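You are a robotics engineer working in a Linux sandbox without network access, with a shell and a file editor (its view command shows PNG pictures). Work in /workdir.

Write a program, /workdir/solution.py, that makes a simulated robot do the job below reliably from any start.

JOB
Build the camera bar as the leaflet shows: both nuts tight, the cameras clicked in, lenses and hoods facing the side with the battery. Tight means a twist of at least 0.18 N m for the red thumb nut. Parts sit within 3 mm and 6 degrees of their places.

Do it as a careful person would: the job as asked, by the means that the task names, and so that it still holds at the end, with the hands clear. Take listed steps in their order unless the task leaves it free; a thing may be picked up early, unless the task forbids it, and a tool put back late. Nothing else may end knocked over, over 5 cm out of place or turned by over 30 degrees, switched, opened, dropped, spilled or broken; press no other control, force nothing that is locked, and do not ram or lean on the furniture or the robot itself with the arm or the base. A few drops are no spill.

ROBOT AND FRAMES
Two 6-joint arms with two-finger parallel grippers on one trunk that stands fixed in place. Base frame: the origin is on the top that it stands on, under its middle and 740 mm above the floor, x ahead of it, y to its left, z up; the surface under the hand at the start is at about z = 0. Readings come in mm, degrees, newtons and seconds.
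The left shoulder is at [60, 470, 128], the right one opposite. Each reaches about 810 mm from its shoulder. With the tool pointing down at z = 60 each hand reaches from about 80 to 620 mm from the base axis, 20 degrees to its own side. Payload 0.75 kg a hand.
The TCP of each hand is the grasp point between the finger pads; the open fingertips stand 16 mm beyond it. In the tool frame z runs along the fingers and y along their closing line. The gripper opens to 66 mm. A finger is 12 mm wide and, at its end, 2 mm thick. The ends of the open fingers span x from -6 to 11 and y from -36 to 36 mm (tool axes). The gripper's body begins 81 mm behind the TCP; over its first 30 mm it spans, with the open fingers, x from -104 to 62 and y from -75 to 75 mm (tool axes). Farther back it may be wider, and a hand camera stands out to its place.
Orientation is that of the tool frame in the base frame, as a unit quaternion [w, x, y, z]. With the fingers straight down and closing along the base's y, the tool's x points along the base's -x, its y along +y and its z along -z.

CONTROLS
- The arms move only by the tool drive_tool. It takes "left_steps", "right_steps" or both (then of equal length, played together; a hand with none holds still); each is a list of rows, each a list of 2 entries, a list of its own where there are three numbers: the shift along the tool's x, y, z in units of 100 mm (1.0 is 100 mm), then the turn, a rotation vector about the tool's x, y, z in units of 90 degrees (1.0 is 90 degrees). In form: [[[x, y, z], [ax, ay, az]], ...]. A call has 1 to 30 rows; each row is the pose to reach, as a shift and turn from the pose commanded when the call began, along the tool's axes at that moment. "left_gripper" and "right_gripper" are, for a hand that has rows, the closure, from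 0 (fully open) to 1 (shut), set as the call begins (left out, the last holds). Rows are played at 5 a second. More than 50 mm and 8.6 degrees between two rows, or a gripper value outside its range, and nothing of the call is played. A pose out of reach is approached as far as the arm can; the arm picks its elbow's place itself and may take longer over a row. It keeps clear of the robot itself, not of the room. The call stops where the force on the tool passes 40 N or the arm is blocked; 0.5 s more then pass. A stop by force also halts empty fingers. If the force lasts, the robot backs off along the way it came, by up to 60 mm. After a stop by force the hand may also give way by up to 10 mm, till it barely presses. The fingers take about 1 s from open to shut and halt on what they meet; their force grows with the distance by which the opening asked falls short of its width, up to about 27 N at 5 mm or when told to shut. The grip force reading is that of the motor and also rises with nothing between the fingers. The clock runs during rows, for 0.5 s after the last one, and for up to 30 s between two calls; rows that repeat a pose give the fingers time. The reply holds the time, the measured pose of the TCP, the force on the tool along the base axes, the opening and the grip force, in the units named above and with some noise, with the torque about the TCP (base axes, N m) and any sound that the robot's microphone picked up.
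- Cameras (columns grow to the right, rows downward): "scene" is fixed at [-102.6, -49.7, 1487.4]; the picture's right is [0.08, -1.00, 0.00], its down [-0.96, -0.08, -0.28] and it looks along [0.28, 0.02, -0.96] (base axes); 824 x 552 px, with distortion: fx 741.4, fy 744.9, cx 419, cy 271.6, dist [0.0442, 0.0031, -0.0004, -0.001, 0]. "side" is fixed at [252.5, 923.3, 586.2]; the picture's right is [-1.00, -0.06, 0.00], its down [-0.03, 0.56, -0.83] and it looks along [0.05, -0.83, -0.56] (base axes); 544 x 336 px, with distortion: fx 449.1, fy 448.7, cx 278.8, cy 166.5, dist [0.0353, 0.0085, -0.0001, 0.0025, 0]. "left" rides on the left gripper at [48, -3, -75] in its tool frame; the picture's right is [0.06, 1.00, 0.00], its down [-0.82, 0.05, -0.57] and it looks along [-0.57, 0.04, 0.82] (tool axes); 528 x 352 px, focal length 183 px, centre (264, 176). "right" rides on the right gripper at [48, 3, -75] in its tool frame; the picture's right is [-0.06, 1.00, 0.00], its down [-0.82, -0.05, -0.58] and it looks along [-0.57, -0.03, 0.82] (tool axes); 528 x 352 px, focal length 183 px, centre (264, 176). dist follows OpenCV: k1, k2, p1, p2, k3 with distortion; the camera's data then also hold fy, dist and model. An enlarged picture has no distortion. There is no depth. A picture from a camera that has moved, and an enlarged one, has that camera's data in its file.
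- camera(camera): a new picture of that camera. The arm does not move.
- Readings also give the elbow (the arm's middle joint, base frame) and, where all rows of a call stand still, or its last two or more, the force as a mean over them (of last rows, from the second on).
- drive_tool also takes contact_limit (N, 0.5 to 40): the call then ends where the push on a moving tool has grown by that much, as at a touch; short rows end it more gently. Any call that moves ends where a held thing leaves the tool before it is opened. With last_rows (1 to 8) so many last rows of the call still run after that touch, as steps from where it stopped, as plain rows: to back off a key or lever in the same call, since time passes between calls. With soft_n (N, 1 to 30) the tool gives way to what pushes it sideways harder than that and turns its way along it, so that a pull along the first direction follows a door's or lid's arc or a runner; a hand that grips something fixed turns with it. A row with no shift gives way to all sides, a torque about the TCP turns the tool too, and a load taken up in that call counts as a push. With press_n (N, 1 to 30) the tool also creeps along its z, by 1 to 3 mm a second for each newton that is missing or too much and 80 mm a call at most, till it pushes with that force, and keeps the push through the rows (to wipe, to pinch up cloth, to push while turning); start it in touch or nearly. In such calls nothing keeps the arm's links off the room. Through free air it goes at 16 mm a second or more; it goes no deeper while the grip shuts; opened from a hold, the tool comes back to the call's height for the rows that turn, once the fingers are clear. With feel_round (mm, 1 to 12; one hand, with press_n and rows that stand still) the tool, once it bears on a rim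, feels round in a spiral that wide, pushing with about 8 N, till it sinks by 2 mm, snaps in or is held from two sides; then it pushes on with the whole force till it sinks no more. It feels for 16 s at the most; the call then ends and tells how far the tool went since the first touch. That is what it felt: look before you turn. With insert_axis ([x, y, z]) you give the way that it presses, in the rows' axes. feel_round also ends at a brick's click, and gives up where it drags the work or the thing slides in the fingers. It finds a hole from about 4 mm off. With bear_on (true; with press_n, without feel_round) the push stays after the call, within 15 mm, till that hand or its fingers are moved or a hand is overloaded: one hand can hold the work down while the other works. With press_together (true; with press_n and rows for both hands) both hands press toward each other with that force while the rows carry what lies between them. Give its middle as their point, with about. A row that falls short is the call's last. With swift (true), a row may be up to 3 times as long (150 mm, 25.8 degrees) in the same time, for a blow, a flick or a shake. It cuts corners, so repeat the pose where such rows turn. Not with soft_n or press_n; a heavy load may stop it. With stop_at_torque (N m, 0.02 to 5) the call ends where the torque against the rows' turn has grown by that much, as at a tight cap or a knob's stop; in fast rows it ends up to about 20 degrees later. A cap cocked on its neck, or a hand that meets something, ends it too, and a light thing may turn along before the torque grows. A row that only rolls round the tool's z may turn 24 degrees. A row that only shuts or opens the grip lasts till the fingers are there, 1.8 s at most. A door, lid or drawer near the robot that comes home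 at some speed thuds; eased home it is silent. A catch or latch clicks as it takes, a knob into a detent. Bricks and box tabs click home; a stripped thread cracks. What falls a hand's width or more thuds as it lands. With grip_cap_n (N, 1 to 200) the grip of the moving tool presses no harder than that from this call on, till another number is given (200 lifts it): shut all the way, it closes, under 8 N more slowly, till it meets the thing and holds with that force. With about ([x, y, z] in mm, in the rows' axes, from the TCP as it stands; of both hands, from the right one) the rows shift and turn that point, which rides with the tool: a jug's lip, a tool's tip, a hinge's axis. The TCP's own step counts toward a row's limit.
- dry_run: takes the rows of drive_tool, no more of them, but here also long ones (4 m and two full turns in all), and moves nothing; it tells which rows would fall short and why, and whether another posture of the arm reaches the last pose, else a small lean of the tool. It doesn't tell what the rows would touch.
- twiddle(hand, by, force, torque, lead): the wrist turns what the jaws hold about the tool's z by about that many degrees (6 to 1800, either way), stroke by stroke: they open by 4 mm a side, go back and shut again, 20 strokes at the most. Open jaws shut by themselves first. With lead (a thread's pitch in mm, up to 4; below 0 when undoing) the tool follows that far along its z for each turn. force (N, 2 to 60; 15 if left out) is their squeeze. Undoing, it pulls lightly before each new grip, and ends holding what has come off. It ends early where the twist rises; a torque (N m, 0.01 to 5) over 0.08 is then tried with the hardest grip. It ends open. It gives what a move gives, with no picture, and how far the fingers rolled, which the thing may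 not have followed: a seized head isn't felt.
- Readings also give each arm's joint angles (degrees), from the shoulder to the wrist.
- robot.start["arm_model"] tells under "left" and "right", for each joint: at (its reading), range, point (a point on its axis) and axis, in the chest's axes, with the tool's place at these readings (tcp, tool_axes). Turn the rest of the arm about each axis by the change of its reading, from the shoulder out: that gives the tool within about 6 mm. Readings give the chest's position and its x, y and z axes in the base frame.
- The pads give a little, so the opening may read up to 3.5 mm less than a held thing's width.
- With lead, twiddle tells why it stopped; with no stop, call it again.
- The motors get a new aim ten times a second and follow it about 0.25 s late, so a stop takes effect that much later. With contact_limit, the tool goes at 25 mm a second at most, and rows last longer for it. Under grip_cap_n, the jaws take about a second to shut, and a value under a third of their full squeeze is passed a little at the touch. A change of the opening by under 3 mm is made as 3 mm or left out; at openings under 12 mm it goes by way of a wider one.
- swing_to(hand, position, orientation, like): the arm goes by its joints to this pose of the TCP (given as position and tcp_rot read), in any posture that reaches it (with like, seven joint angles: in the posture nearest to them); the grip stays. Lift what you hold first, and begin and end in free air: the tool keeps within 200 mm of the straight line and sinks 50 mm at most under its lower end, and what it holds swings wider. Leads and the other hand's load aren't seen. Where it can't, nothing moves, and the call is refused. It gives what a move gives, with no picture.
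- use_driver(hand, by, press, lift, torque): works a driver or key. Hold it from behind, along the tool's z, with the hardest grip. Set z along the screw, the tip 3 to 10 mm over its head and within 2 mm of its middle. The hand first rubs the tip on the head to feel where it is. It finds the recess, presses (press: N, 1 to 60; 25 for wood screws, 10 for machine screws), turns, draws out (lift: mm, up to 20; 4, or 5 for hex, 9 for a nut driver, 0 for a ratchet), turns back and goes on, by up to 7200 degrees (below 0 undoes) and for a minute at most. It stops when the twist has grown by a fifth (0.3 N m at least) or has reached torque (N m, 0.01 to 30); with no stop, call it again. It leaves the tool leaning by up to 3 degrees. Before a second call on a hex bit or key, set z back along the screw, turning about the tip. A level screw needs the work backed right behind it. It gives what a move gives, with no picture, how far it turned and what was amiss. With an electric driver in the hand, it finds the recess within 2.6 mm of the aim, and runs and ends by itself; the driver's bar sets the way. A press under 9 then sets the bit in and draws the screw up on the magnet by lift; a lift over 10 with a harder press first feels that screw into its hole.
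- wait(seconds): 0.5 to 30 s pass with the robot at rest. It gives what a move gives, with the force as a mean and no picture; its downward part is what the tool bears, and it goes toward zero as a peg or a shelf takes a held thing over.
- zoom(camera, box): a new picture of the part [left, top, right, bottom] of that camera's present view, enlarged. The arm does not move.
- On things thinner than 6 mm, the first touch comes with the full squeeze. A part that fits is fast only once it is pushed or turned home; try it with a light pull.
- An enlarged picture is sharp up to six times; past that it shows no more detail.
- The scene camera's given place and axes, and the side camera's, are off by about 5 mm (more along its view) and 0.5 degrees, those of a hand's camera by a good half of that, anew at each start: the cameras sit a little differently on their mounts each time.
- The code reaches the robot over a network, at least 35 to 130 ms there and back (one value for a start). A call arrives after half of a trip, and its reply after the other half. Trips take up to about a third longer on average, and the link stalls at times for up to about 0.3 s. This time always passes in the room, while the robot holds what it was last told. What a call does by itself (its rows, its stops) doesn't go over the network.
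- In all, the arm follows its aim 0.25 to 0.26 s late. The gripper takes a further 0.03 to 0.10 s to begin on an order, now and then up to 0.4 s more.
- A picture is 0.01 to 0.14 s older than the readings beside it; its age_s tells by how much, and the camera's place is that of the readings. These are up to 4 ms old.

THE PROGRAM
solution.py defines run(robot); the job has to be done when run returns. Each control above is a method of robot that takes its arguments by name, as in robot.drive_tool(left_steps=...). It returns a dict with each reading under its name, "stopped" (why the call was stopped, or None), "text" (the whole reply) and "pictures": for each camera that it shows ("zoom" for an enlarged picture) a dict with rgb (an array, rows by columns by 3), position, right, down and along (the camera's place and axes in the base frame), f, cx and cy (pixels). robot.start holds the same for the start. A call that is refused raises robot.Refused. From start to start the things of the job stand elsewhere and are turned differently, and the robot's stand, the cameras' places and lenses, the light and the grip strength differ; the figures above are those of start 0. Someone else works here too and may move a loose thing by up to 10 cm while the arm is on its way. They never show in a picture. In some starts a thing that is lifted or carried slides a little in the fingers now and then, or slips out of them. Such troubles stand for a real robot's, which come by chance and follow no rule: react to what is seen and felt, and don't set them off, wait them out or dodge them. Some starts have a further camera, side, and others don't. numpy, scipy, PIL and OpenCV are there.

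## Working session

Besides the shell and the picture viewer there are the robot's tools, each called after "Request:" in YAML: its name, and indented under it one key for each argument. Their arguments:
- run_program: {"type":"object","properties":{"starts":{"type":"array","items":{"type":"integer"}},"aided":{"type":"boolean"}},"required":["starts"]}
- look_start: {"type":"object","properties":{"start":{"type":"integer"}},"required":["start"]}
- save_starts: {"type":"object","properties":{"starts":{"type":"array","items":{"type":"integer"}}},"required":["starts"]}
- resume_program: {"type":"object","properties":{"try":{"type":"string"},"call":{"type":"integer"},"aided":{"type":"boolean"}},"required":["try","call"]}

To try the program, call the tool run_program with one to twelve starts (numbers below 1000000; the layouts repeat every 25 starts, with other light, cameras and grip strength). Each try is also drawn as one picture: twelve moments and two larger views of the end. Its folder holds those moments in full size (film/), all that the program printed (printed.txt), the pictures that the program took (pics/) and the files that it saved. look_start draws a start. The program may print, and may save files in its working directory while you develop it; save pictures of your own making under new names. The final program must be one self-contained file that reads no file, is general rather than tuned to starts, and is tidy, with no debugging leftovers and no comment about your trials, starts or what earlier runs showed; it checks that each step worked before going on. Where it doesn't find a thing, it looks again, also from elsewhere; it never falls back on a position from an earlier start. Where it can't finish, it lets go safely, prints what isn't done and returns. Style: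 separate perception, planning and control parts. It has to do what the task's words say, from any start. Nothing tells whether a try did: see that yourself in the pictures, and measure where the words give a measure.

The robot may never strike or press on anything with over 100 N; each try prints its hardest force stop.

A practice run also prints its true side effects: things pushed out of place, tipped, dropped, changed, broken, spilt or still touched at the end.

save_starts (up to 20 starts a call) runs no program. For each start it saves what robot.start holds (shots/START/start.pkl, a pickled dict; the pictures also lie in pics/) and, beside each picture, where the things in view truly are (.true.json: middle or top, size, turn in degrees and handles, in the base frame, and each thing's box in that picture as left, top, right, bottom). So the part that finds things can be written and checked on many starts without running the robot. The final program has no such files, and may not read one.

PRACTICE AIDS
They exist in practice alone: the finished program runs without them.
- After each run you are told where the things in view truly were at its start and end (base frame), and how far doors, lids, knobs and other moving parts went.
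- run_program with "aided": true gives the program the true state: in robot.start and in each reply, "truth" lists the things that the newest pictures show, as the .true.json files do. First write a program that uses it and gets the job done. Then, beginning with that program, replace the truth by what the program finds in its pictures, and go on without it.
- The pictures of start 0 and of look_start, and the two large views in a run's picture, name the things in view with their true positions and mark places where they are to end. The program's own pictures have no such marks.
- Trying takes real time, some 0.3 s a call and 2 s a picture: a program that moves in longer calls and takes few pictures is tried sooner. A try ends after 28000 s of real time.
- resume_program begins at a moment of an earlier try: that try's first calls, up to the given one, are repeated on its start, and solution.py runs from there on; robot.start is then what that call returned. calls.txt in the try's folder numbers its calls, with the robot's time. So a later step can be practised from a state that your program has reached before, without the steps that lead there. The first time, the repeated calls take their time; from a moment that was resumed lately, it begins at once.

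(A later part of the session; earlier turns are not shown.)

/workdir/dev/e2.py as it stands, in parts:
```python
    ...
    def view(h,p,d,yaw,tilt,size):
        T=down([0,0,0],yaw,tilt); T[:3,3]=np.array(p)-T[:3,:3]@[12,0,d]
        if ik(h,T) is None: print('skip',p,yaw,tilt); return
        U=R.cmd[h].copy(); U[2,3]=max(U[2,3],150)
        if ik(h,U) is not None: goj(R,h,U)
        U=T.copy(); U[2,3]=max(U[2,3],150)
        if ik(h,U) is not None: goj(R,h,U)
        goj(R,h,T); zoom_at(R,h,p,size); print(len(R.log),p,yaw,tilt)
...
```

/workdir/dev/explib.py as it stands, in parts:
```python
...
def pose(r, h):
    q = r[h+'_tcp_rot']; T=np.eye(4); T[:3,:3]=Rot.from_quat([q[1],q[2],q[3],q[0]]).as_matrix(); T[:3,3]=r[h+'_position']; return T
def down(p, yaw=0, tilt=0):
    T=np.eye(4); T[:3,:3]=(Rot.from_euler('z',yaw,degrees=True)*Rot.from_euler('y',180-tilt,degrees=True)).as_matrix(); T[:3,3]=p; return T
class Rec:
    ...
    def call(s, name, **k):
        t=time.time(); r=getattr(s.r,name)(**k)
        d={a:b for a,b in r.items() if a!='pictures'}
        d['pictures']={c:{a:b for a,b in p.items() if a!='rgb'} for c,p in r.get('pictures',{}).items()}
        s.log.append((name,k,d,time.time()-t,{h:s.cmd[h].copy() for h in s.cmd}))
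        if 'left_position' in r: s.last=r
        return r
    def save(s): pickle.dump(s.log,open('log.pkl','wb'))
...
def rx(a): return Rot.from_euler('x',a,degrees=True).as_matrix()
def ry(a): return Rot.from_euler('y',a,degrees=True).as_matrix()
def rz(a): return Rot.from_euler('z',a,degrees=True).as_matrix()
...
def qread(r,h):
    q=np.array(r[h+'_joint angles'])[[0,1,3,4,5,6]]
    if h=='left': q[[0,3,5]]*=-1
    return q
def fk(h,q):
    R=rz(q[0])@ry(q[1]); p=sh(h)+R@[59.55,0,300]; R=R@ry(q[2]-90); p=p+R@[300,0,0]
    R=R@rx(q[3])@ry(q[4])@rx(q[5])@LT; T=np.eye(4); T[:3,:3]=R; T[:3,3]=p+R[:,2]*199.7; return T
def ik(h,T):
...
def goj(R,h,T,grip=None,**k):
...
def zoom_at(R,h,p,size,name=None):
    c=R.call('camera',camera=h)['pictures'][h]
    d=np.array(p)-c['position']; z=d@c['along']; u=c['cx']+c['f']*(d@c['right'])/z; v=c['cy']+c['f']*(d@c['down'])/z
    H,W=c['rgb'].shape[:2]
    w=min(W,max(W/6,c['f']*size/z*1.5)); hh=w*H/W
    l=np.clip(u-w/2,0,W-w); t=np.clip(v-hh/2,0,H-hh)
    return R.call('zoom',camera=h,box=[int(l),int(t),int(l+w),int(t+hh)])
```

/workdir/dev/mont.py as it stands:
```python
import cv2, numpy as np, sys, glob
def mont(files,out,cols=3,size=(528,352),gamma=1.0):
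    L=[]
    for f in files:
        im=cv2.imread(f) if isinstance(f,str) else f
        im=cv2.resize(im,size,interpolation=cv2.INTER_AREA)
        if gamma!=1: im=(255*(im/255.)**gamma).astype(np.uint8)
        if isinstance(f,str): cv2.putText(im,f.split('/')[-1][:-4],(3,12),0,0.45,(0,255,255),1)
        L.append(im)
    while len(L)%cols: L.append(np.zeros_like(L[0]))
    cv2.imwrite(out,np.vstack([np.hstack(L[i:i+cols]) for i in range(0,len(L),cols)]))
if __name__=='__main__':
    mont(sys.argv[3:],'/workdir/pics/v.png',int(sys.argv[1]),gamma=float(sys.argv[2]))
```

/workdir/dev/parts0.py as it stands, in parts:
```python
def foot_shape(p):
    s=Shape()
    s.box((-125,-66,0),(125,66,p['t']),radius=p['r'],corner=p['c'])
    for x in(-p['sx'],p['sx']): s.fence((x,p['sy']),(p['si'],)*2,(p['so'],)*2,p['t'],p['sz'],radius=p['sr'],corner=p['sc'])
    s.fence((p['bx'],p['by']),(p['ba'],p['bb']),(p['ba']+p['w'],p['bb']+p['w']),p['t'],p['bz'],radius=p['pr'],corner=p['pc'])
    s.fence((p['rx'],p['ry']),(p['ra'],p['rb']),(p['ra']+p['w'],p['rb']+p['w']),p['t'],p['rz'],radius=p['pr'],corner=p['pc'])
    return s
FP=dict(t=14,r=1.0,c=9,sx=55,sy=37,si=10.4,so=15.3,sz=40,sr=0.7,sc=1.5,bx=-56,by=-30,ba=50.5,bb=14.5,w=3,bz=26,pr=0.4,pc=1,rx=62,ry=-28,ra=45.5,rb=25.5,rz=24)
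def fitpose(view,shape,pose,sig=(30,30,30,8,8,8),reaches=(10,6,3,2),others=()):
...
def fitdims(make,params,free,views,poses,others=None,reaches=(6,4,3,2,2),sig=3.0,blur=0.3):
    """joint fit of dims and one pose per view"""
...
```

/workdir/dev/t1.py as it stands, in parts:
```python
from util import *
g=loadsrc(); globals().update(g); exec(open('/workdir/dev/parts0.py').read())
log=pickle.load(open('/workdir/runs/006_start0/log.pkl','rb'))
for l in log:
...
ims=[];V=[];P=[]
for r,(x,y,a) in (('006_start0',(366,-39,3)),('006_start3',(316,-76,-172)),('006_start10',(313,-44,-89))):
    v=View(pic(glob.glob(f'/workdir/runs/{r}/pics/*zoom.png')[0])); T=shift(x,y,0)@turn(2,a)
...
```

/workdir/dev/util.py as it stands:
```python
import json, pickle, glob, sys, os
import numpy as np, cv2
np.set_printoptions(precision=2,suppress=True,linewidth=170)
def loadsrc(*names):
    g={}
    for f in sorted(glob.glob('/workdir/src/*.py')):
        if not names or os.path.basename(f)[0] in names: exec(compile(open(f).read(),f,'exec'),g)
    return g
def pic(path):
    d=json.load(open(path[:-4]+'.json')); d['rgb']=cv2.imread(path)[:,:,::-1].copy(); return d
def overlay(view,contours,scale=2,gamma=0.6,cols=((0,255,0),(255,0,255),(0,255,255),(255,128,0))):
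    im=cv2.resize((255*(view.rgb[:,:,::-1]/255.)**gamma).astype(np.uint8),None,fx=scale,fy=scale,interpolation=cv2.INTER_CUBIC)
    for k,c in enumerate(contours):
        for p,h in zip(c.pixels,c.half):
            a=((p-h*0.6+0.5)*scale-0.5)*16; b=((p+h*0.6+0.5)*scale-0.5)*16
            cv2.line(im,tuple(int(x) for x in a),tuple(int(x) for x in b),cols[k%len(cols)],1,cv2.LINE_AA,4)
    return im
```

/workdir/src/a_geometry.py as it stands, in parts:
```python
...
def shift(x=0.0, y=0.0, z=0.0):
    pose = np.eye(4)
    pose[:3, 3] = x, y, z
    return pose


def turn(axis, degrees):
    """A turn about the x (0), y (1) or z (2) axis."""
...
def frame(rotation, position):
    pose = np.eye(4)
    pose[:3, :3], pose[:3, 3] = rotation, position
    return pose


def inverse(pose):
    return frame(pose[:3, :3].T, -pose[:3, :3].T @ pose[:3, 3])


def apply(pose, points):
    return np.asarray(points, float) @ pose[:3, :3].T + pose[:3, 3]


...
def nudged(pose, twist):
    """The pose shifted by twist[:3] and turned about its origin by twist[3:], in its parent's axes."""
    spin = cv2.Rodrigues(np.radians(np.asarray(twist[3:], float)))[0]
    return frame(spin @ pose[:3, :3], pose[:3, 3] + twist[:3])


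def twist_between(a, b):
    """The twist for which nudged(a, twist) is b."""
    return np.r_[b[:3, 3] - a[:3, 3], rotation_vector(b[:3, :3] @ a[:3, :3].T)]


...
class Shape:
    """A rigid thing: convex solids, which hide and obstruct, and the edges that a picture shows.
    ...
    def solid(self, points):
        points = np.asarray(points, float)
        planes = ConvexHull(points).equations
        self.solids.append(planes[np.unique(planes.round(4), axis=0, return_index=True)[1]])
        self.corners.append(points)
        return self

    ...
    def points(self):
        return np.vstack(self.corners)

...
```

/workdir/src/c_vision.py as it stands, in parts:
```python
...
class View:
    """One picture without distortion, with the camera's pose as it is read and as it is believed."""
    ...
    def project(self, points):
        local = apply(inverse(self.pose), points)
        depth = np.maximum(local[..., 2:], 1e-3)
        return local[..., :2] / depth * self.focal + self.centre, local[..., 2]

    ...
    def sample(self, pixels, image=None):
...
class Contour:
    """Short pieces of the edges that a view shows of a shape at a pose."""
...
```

View /workdir/pics/v.png

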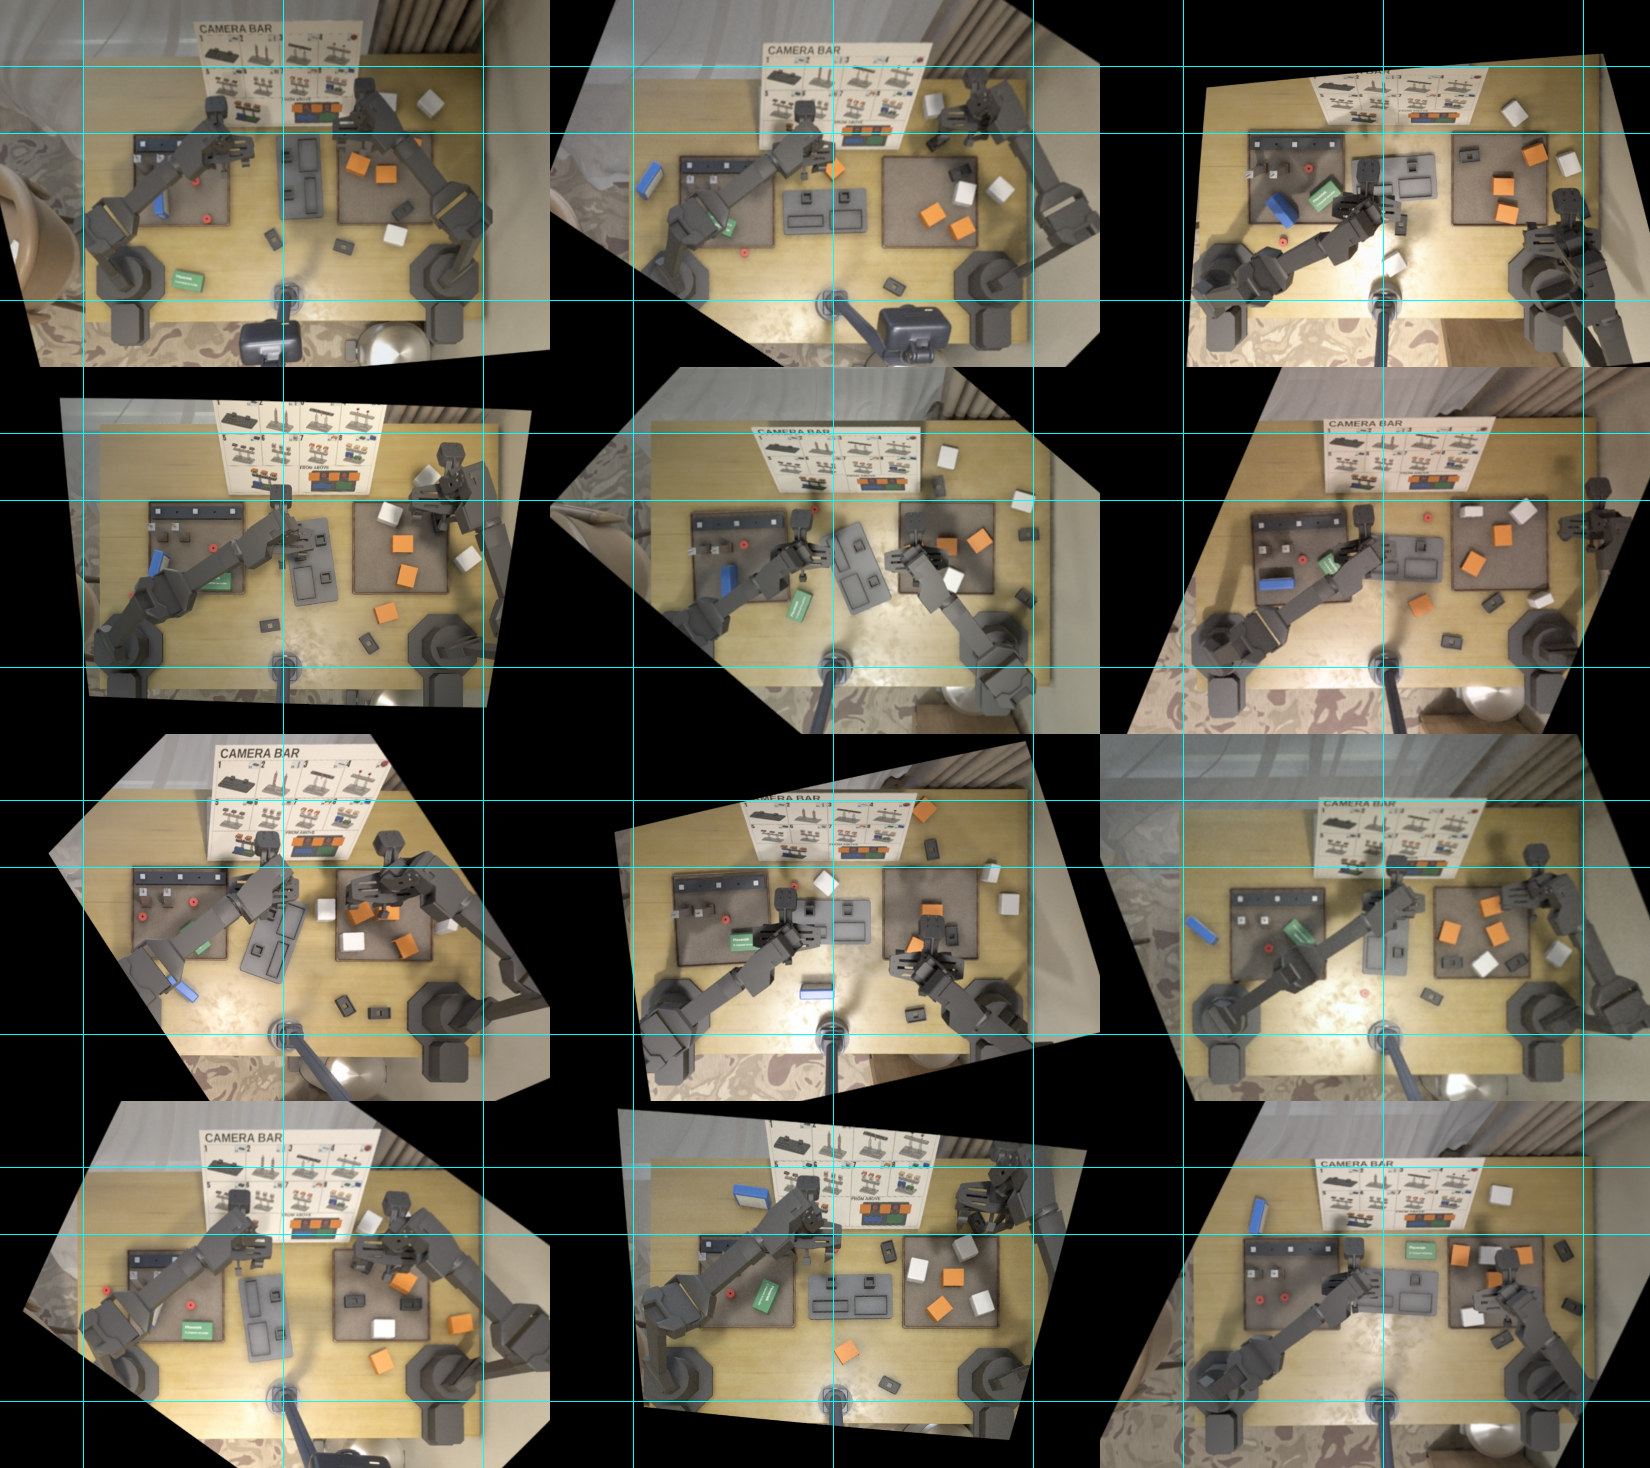

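```bash
cd /workdir; cat >> src/c_vision.py <<'EOF'

class EdgeMap:
    """How strong an edge of each of eight directions is near each pixel of a view."""

    def __init__(self, view, slack):
        image = cv2.GaussianBlur(view.image, (0, 0), 0.3 + 0.15 * slack)
        grey = image.mean(axis=2, keepdims=True)
        channels = np.concatenate([grey, 1.2 * (image - grey)], axis=2)
        scale = (1.0 + 0.15 * slack) / (np.sqrt(grey + 10.0) * 0.9 * 8 / 1.5)
        gx, gy = (cv2.Sobel(channels, cv2.CV_32F, *order) * scale for order in ((1, 0), (0, 1)))
        xx, xy, yy = (cv2.GaussianBlur((a * b).sum(axis=2), (0, 0), 0.8) for a, b in ((gx, gx), (gx, gy), (gy, gy)))
        disc = cv2.getStructuringElement(cv2.MORPH_ELLIPSE, (2 * int(slack) + 1,) * 2)
        layers = []
        for angle in np.arange(8) * np.pi / 8:
            c, s = np.cos(angle), np.sin(angle)
            across, along = c * c * xx + 2 * c * s * xy + s * s * yy, s * s * xx - 2 * c * s * xy + c * c * yy
            energy = np.maximum(across - 4 * along, 0)
            layer = cv2.GaussianBlur(cv2.dilate(energy / (1.5 + energy), disc), (0, 0), 0.3 + 0.4 * slack)
            layers.append(layer - 0.5 * cv2.blur(layer, (8 * int(slack) + 9,) * 2))
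        self.layers = np.pad(np.stack(layers).astype(np.float32), ((0, 0), (1, 1), (1, 1)))

    def score(self, pixels, normals, weights):
        """The mean response of pieces at pixels (placings, pieces, 2) with these normals and weights."""
        layer = np.round(np.arctan2(normals[..., 1], normals[..., 0]) * 8 / np.pi).astype(int) % 8
        u = np.clip(np.round(pixels[..., 0]).astype(int) + 1, 0, self.layers.shape[2] - 1)
        v = np.clip(np.round(pixels[..., 1]).astype(int) + 1, 0, self.layers.shape[1] - 1)
        return self.layers[layer, v, u] @ weights / weights.sum()


def likely_poses(view, shape, pose, covariance, others=(), count=6, slack=3):
    """Tries many poses drawn from the covariance of a twist and returns the few that suit the edges best."""
    contour = Contour(view, shape, pose, others)
    if len(contour.points) < 5:
        return [pose]
    random = np.random.default_rng(0)
    chosen = random.permutation(len(contour.points))[:140]
    values, vectors = np.linalg.eigh(covariance)
    draws = random.standard_normal((12000, 6)) * 1.3
    twists = draws @ (vectors * np.sqrt(np.maximum(values, 0))).T
    spins = Rotation.from_rotvec(twists[:, 3:], degrees=True).as_matrix()
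    world = (contour.points[chosen] @ pose[:3, :3].T) @ spins.transpose(0, 2, 1) + (pose[:3, 3] + twists[:, :3])[:, None]
    pixels = view.project(world)[0]
    scores = EdgeMap(view, slack).score(pixels, contour.normal[chosen], contour.weight[chosen])
    found = []
    for k in np.argsort(-scores)[:400]:
        if all(np.abs(pixels[k] - pixels[j]).mean() > 0.7 * slack for j in found):
            found.append(k)
            if len(found) == count:
                break
    return [nudged(pose, twists[k]) for k in found]

EOF
cd dev; cat >> parts0.py <<'EOF'
def finger0(w=66):
    s=Shape()
    for k in(-1,1):
        s.solid([(x,k*(w/2+y),z) for x,y,z in [(-7,-3,19),(9,-3,19),(-7,5,19),(9,5,19),(-36,-3,-58),(36,-3,-58),(-36,24,-58),(36,24,-58),(-36,-3,-80),(30,-3,-80),(-36,24,-80),(30,24,-80)]])
    return s
def toolpose(r,h):
    q=r[h+'_tcp_rot']; return frame(Rotation.from_quat([q[1],q[2],q[3],q[0]]).as_matrix(),r[h+'_position'])
def campics(run):
    """(hand, view, last reading) for the hand pictures of a run"""
    log=pickle.load(open(f'/workdir/runs/{run}/log.pkl','rb')); files=sorted(f for f in glob.glob(f'/workdir/runs/{run}/pics/*.png') if '/000_' not in f)
    out=[];last=None;k=0
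    for name,kw,d,_,cmd in log:
        if 'left_position' in d: last=d
        if name in('camera','zoom'):
            if kw['camera'] in('left','right'):
                v=View(pic(files[k])); h=kw['camera']; v.blockers=[(finger0(last[h+'_width']),toolpose(last,h))]; v.file=files[k]; out.append((h,v,last,cmd[h],name))
            k+=1
    return out
EOF
cat > t3.py <<'EOF'
from util import *
g=loadsrc(); globals().update(g); exec(open('/workdir/dev/parts0.py').read())
from mont import mont
import time
FP.update(t=12.5,sx=56,sy=36,si=10.6,so=15.4,bx=-57.3,by=-30,ba=51,bb=15,w=2.7,rx=61.2,ry=-28,ra=45.6,rb=25.9,rz=21.5)
sh=foot_shape(FP); res={}
for r,(x,y,a) in (('006_start0',(366,-39,3)),('006_start3',(316,-76,-172)),('006_start10',(313,-44,-89))):
    T=shift(x,y,0)@turn(2,a); L=[];t0=time.time()
    for h,v,rd,cmd,_ in campics(r):
        tool=toolpose(rd,h); c=tool[:3,3]-200*tool[:3,2]; d=T[:3,3]-c
        G=np.eye(6); G[:3,3:]=np.radians(np.cross(np.eye(3),d).T)
        C=G@np.diag([5,5,5,2.5,2.5,2.5])**2@G.T; gz=np.r_[np.radians(np.cross(tool[:3,2],d)),tool[:3,2]]; C+=np.outer(gz,gz)*9
        best=max((fitpose(v,sh,P,reaches=(5,3,2,2)) for P in likely_poses(v,sh,T,C)),key=lambda t:t[1])
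        res[v.file]=(h,rd,cmd,v.read,T,best[0],best[1],best[3],len(best[2].points))
        L.append(overlay(v,[best[2]],1)); cv2.putText(L[-1],'%.2f'%best[1],(5,340),0,1,(0,255,255),2)
    print(r,time.time()-t0,np.sort([x[6] for x in res.values()])[::10])
    if r=='006_start0': mont(L[::8],'/workdir/pics/v.png',3)
pickle.dump(res,open('calib.pkl','wb'))
EOF
python3 t3.py
```

```text
006_start0 21.72023582458496 [0.65 0.75 0.77 0.78 0.79 0.79 0.8  0.81 0.82]
006_start3 22.22360396385193 [0.65 0.75 0.76 0.77 0.78 0.78 0.79 0.79 0.79 0.8  0.8  0.8  0.81 0.81 0.82 0.82 0.83 0.84]
006_start10 24.74772000312805 [0.65 0.75 0.76 0.77 0.77 0.78 0.78 0.78 0.79 0.79 0.79 0.79 0.79 0.8  0.8  0.8  0.8  0.81 0.81 0.81 0.81 0.81 0.82 0.82 0.82 0.83 0.84]
```

View /workdir/pics/v.png

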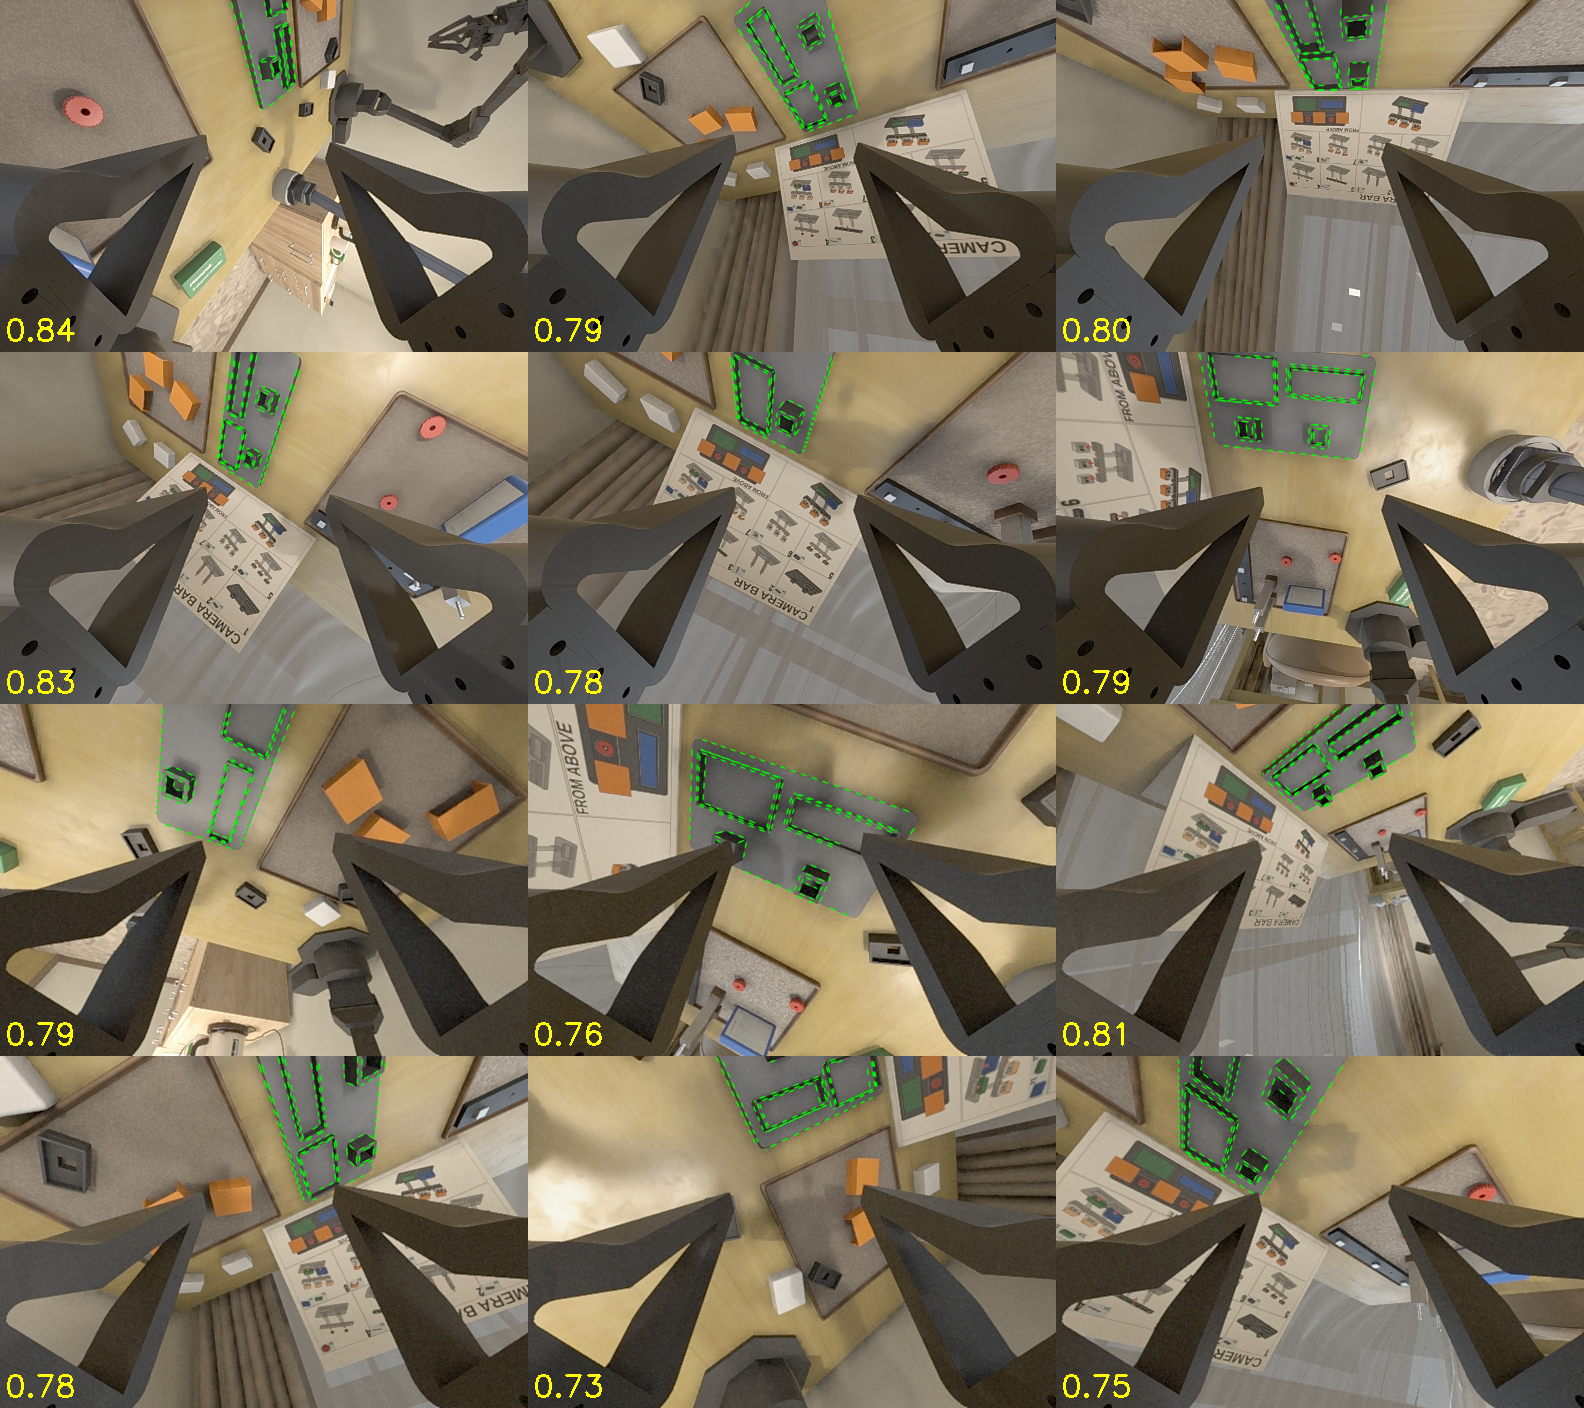

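```bash
cd /workdir/dev; cat > t4.py <<'EOF'
from util import *
g=loadsrc(); globals().update(g); exec(open('/workdir/dev/parts0.py').read())
FP.update(t=12.5,sx=56,sy=36,si=10.6,so=15.4,bx=-57.3,by=-30,ba=51,bb=15,w=2.7,rx=61.2,ry=-28,ra=45.6,rb=25.9,rz=21.5)
res=pickle.load(open('calib.pkl','rb')); V=[];P=[]
for r in ('006_start0','006_start3','006_start10'):
    for h,v,rd,cmd,_ in campics(r): V.append(v); P.append(res[v.file][5])
p,P,sd=fitdims(foot_shape,FP,'t sx sy si so sz bx by ba bb w bz rx ry ra rb rz'.split(),V,P,reaches=(3,2,2,2,2,2))
print({k:(float(round(p[k],2))) for k in sd})
sh=foot_shape(p)
for v,T in zip(V,P):
    b=fitpose(v,sh,T,reaches=(2,2)); o=res[v.file]; res[v.file]=o[:5]+(b[0],b[1],b[3],o[8])
pickle.dump(res,open('calib.pkl','wb'))
EOF
python3 t4.py
cat > t5.py <<'EOF'
from util import *
g=loadsrc(); globals().update(g); exec(open('/workdir/dev/parts0.py').read())
import explib as E
from scipy.optimize import least_squares
res=pickle.load(open('calib.pkl','rb'))
def frames(h,q):
    R=E.rz(q[0]); p=E.sh(h); ax=[R[:,2]];pt=[p]
    R=R@E.ry(q[1]); ax.append(R[:,1]); pt.append(p); p=p+R@[59.55,0,300]
    R=R@E.ry(q[2]-90); ax.append(R[:,1]); pt.append(p); w=p+R@[300,0,0]
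    R=R@E.rx(q[3]); ax.append(R[:,0]); pt.append(w); R=R@E.ry(q[4]); ax.append(R[:,1]); pt.append(w); ax.append(R[:,0]); pt.append(w)
    return np.array(ax),np.array(pt),E.fk(h,q)
def grav(h,q):
    ax,pt,T=frames(h,q)
    m=[(0.8,pt[1]+(pt[2]-pt[1])*0.7,1),(0.8,pt[2]+(pt[3]-pt[2])*0.5,2),(0.2,apply(T,[0,0,-160]),4),(0.6,apply(T,[-20,0,-95]),5)]
    return np.array([sum(ax[j]@np.cross(c-pt[j],[0,0,-9.81*k])/1000 for k,c,l in m if l>=j) for j in range(6)])
for run in ('006_start0','006_start3','006_start10'):
  for hand in HANDS:
    D=[]
    for f,(h,rd,cmd,cam,T,P,sc,H,n) in res.items():
        if run+'/' in f and h==hand and sc>0.7:
            tool=toolpose(rd,h); q=E.ik(h,tool)
            if q is None: q=E.qread(rd,h)
            qc=E.ik(h,cmd); qc=q if qc is None else qc
            D.append((q,inverse(E.fk(h,q))@cam,cam,T,P,np.linalg.cholesky(np.linalg.inv(np.linalg.inv(H)+np.diag([.2,.2,.2,.05,.05,.05])**2)).T,grav(h,q),qc-q,f))
    def resid(x,raw=False):
        out=[]
        for q,M,cam,T,P,L,tau,dq,f in D:
            C=E.fk(hand,q+x[:6]+x[6:12]*tau+x[21:27]*np.tanh(tau/0.05)+x[27:33]*dq)@nudged(M,x[12:18])
            F=nudged(T,np.array([x[18],x[19],0,0,0,x[20]]))
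            tw=twist_between(P,cam@inverse(C)@F); out.append(tw if raw else L@tw)
        return np.array(out)
    for name,free in (('offs',[*range(6),*range(12,21)]),('+flex',[*range(21)]),('+play',[*range(27)]),('+dq',[*range(33)])):
        sg=np.r_[[5]*6,[2]*6,[4]*3,[.5]*3,.5,.5,.5,[1]*6,[1]*6]
        def f(y):
            x=np.zeros(33); x[free]=y; return np.r_[resid(x).ravel(),y/sg[free]]
        s=least_squares(f,np.zeros(len(free)),loss='soft_l1'); x=np.zeros(33); x[free]=s.x
        print(run,hand,name,'cost %.0f'%s.cost,'rms',np.sqrt((resid(x,True)**2).mean(0)))
        if name in('+dq',): print('  off',x[:6],'flex',x[6:12],'\n  mount',x[12:18],'foot',x[18:21],'\n  play',x[21:27],'dq',x[27:33])
EOF
python3 t5.py
```

```text
{'t': 11.59, 'sx': 55.95, 'sy': 36.29, 'si': 10.49, 'so': 15.35, 'sz': 37.61, 'bx': -59.3, 'by': -29.9, 'ba': 51.09, 'bb': 15.32, 'w': 2.07, 'bz': 24.34, 'rx': 60.28, 'ry': -28.01, 'ra': 46.18, 'rb': 26.34, 'rz': 20.59}
006_start0 left offs cost 146 rms [0.53 0.3  0.65 0.52 0.28 0.11]
006_start0 left +flex cost 138 rms [0.46 0.3  0.63 0.49 0.27 0.11]
006_start0 left +play cost 137 rms [0.46 0.3  0.63 0.49 0.27 0.11]
006_start0 left +dq cost 133 rms [0.45 0.3  0.63 0.48 0.27 0.11]
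  off [-0.92  0.23  0.09  0.13 -2.65 -3.74] flex [-0.   -0.02  0.03  0.18 -0.    1.19] 
  mount [ 0.03 -1.89  1.35  0.13  0.13  0.02] foot [ 0.48 -5.92 -1.06] 
  play [-0.    0.01  0.   -0.02  0.01 -0.06] dq [-0.05  0.01  0.03 -0.03  0.02  0.01]
006_start0 right offs cost 229 rms [0.66 0.57 1.79 1.31 0.74 0.24]
006_start0 right +flex cost 227 rms [0.66 0.56 1.81 1.3  0.73 0.24]
006_start0 right +play cost 223 rms [0.66 0.58 1.81 1.31 0.73 0.24]
006_start0 right +dq cost 221 rms [0.66 0.59 1.81 1.31 0.74 0.24]
  off [-2.43 -0.03  0.32  3.78  2.32 -1.54] flex [ 0.    0.01 -0.03  0.07 -0.14  0.05] 
  mount [-5.09 -2.48  4.54 -0.03  0.18  0.06] foot [-0.8  -4.66 -1.75] 
  play [-0.   -0.    0.01 -0.04  0.01  0.04] dq [ 0. -0.  0.  0.  0. -0.]
006_start3 left offs cost 174 rms [0.45 0.66 0.77 0.66 0.46 0.26]
006_start3 left +flex cost 164 rms [0.42 0.66 0.76 0.66 0.44 0.26]
006_start3 left +play cost 162 rms [0.41 0.66 0.77 0.66 0.44 0.26]
006_start3 left +dq cost 161 rms [0.41 0.67 0.77 0.66 0.44 0.27]
  off [ 0.07 -0.1   0.2   0.74  1.39 -0.58] flex [ 0.    0.01 -0.01  0.26  0.14  1.05] 
  mount [-2.11 -1.79  5.64 -0.02 -0.05  0.08] foot [-0.29  0.96  0.67] 
  play [-0.   -0.    0.01 -0.04 -0.   -0.06] dq [ 0.05 -0.    0.01  0.03  0.01 -0.02]
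006_start3 right offs cost 329 rms [0.65 0.69 1.6  1.01 0.91 0.28]
006_start3 right +flex cost 311 rms [0.66 0.72 1.52 0.9  0.91 0.29]
006_start3 right +play cost 305 rms [0.66 0.69 1.53 0.9  0.91 0.29]
006_start3 right +dq cost 302 rms [0.66 0.69 1.51 0.89 0.9  0.29]
  off [-1.29 -0.25  0.11  2.76  1.81  0.25] flex [-0.    0.01 -0.12  0.53  0.63  0.73] 
  mount [-2.49  3.68  2.12  0.19 -0.21 -0.05] foot [-0.18 -0.22 -0.29] 
  play [-0.   -0.01  0.   -0.02 -0.06 -0.14] dq [ 0.1  -0.01 -0.    0.1   0.   -0.03]
006_start10 left offs cost 149 rms [0.4  0.5  0.67 0.22 0.61 0.17]
006_start10 left +flex cost 148 rms [0.4  0.49 0.64 0.21 0.6  0.17]
006_start10 left +play cost 144 rms [0.38 0.49 0.65 0.22 0.6  0.17]
006_start10 left +dq cost 138 rms [0.38 0.49 0.61 0.22 0.6  0.17]
  off [-0.02  0.54 -0.67 -2.19 -1.16  3.14] flex [ 0.   -0.01  0.03  0.02 -0.2   0.97] 
  mount [ 0.59 -2.07 -7.01  0.17 -0.08  0.07] foot [ 0.36 -5.19 -0.79] 
  play [-0.    0.02 -0.03 -0.05  0.01 -0.05] dq [ 0.02  0.02 -0.01 -0.04 -0.04 -0.06]
006_start10 right offs cost 231 rms [0.57 0.72 1.45 0.45 1.08 0.24]
006_start10 right +flex cost 225 rms [0.52 0.67 1.48 0.46 1.09 0.24]
006_start10 right +play cost 218 rms [0.53 0.59 1.48 0.46 1.1  0.24]
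006_start10 right +dq cost 211 rms [0.51 0.58 1.46 0.46 1.07 0.25]
  off [-2.06  0.12  0.23  2.71  3.2   5.88] flex [ 0.   -0.01 -0.07 -0.01 -0.21 -0.95] 
  mount [ 0.52 -0.12 -1.47  0.02 -0.07  0.09] foot [-0.53 -3.66 -1.5 ] 
  play [ 0.    0.    0.01 -0.04  0.01  0.03] dq [ 0.07 -0.01  0.04  0.14  0.1   0.07]
```

```bash
cd /workdir; cat > dev/e4.py <<'EOF'
def run(robot):
    R=Rec(robot); rng=np.random.default_rng(2)
    def szoom(c,size):
        p=robot.start['pictures']['scene']; d=np.array(c)-p['position']; z=d@p['along']; u=p['cx']+p['f']*(d@p['right'])/z; v=p['cy']+p['f']*(d@p['down'])/z
        w=p['f']*size/z
        R.call('zoom',camera='scene',box=[int(u-w/2),int(v-w/3),int(u+w/2),int(v+w/3)])
    park=lambda h: goj(R,h,down([330,380*(1 if h=='left' else -1),260],0))
    park('right'); goj(R,'left',down([300,300,280],0))
    for roll,grip in((0,0),(90,0),(90,1),(165,1)):
        T=down([355,60,330],-70,90); T[:3,:3]=T[:3,:3]@rz(roll)
        if ik('left',T) is None: print('no',roll); continue
        goj(R,'left',T,grip=grip); R.call('wait',seconds=1.5); szoom(T[:3,3]-T[:3,2]*90,420); R.call('camera',camera='left')
    goj(R,'left',down([300,300,280],0),grip=0)
    park('left')
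    def views(h,p,n,size,dist=(60,90),tl=(0,50),minz=60):
        k=0
        for it in range(3000):
            T=np.eye(4); T[:3,:3]=rz(rng.uniform(0,360))@ry(180-rng.uniform(*tl))@rz(rng.choice([0,0,180])+rng.uniform(-25,25))
            T[:3,3]=np.array(p)-T[:3,:3]@[12,0,rng.uniform(*dist)]
            q=ik(h,T); U=T.copy(); U[2,3]=190
            if q is None or ik(h,U) is None or abs(q[3])>80 or q[4]<20 or q[1]<-12: continue
            pts=np.array([[x,y,z] for x,y,z in[(0,40,16),(0,-40,16),(65,0,-75),(-110,0,-90),(0,80,-85),(0,-80,-85)]])@T[:3,:3].T+T[:3,3]
            if pts[:,2].min()<minz or pts[:,1].min()<-560 or ((pts[:,0]>500)&(pts[:,1]>-230)&(pts[:,1]<200)).any(): continue
            V=R.cmd[h].copy(); V[2,3]=max(190,V[2,3])
            goj(R,h,V);goj(R,h,U);goj(R,h,T); zoom_at(R,h,p,size); k+=1
            if k==n: break
        V=R.cmd[h].copy(); V[2,3]=max(190,V[2,3]); goj(R,h,V)
        print(h,p,k,len(R.log))
    def truth(name,near):
        r=R.call('camera',camera='scene')
        return min((t for t in r['truth'] if t['name']==name),key=lambda t:np.linalg.norm(np.array(t['centre'])-near))['centre']
    views('right',[321,-110,20],6,170,(80,120))
    views('right',[357,-108,30],4,60)
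    views('right',[455,-253,35],7,90,(70,100),(20,65),minz=75)
    views('right',truth('camera cradle',[186,-323,10]),8,70,(45,70))
    views('right',truth('sun hood',[304,-261,18]),8,85,(50,80),(15,55),minz=45)
    park('right')
    views('left',[321,10,20],6,170,(80,120))
    views('left',[428,200,20],5,170,(80,120),(0,35),minz=80)
    views('left',[354,281,110],5,110,(70,110),(15,55),minz=145)
    views('left',truth('red thumb nut',[321,239,12]),3,45,(140,150),(10,45),minz=140)
    park('left')
    R.save()
EOF
cat dev/explib.py dev/e4.py > solution.py
```

```text
(no output)
```

Request:
run_program:
  starts: [5]
  aided: true

```text
start 5: the program ran to its end; ended at 463 s after 331 calls; force stops 0; side effects: none; picture: runs/007_start5/film.png
truly, at the start (base frame, mm): camera bar foot middle [321.0, -50.0, 20.0], turned -93.0 degrees; upright middle [352.0, 346.0, 67.0], turned -88.0 degrees; upright middle [354.0, 281.0, 67.0], turned -88.0 degrees; camera rail middle [428.0, 249.0, 15.0], turned -88.0 degrees; camera cradle middle [186.0, -323.0, 10.0], turned -54.0 degrees; sun hood middle [183.0, -107.0, 14.0], turned 115.0 degrees; camera cradle middle [71.0, -199.0, 10.0], turned 81.0 degrees; sun hood middle [385.0, -347.0, 18.0], turned 3.0 degrees; camera cradle middle [396.0, -550.0, 10.0], turned -53.0 degrees; sun hood middle [304.0, -261.0, 18.0], turned 150.0 degrees; bar battery middle [253.0, 312.0, 36.0], turned 2.0 degrees; green recorder middle [290.0, 150.0, 18.0], turned -145.0 degrees; red thumb nut middle [321.0, 239.0, 12.0], turned 109.0 degrees; red thumb nut middle [440.0, -132.0, 8.0], turned 23.0 degrees; bar camera middle [455.0, -253.0, 35.0], turned -90.0 degrees; bar camera middle [456.0, -410.0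, 18.0], turned 40.0 degrees
truly, at the end (base frame, mm): camera bar foot middle [321.0, -50.0, 20.0], turned -93.0 degrees; upright middle [352.0, 346.0, 67.0], turned -88.0 degrees; upright middle [354.0, 281.0, 67.0], turned -88.0 degrees; camera rail middle [428.0, 249.0, 15.0], turned -88.0 degrees; camera cradle middle [186.0, -323.0, 10.0], turned -54.0 degrees; sun hood middle [183.0, -107.0, 14.0], turned 115.0 degrees; camera cradle middle [71.0, -199.0, 10.0], turned 81.0 degrees; sun hood middle [385.0, -347.0, 18.0], turned 3.0 degrees; camera cradle middle [396.0, -550.0, 10.0], turned -53.0 degrees; sun hood middle [304.0, -261.0, 18.0], turned 150.0 degrees; bar battery middle [253.0, 312.0, 36.0], turned 2.0 degrees; green recorder middle [290.0, 150.0, 18.0], turned -145.0 degrees; red thumb nut middle [321.0, 239.0, 12.0], turned 109.0 degrees; red thumb nut middle [440.0, -132.0, 8.0], turned 23.0 degrees; bar camera middle [455.0, -253.0, 35.0], turned -90.0 degrees; bar camera middle [456.0, -410.0, 18.0], turned 40.0 degrees
right [321, -110, 20] 6 56
right [357, -108, 30] 4 80
right [455, -253, 35] 7 116
right [186.0, -323.0, 10.0] 8 169
right [304.0, -261.0, 18.0] 8 212
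left [321, 10, 20] 6 248
left [428, 200, 20] 5 279
left [354, 281, 110] 5 310
left [321.0, 239.0, 12.0] 3 330
```

```bash
cd /workdir/dev; cat > t6.py <<'EOF'
from util import *
g=loadsrc(); globals().update(g); exec(open('/workdir/dev/parts0.py').read())
from mont import mont
run='007_start5'
log=pickle.load(open(f'/workdir/runs/{run}/log.pkl','rb')); files=sorted(f for f in glob.glob(f'/workdir/runs/{run}/pics/*.png') if '/000_' not in f)
k=0;L=[]
for name,kw,d,_,cmd in log:
    if 'left_position' in d: last=d
    if name in('camera','zoom'):
        if name=='zoom' and kw['camera']=='scene':
            v=View(pic(files[k])); T=toolpose(last,'left')
            a=0 if abs(T[2,0])<0.5 else 1
            zs=np.arange(30,-230,-1/3.); us=np.arange(-120,120,1/3.)
            P=np.zeros((len(us),len(zs),3)); P[...,2]=zs[None]; P[...,a]=us[:,None]
            im=v.sample(v.project(apply(T,P))[0]); im=np.ascontiguousarray((255*(im/255)**0.6).astype(np.uint8)[:,:,::-1])
            for z in range(20,-230,-20): cv2.line(im,((30-z)*3,0),((30-z)*3,999),(255,200,0),1); cv2.putText(im,str(z),((30-z)*3+2,12),0,.4,(0,0,255))
            for u in range(-100,120,20): cv2.line(im,(0,(u+120)*3),(999,(u+120)*3),(255,200,0),1); cv2.putText(im,'xy'[a]+str(u),(0,(u+120)*3-2),0,.4,(0,0,255))
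            L.append(im)
        k+=1
cv2.imwrite('/workdir/pics/v1.png',np.hstack(L[:2]))
Zs=[c for c in campics(run) if c[4]=='zoom']
mont([z[1].file for z in Zs[10:31]][::2]+[Zs[7][1].file],'/workdir/pics/v.png',4,(400,267),0.6)
EOF
python3 t6.py
```

```text
(no output)
```

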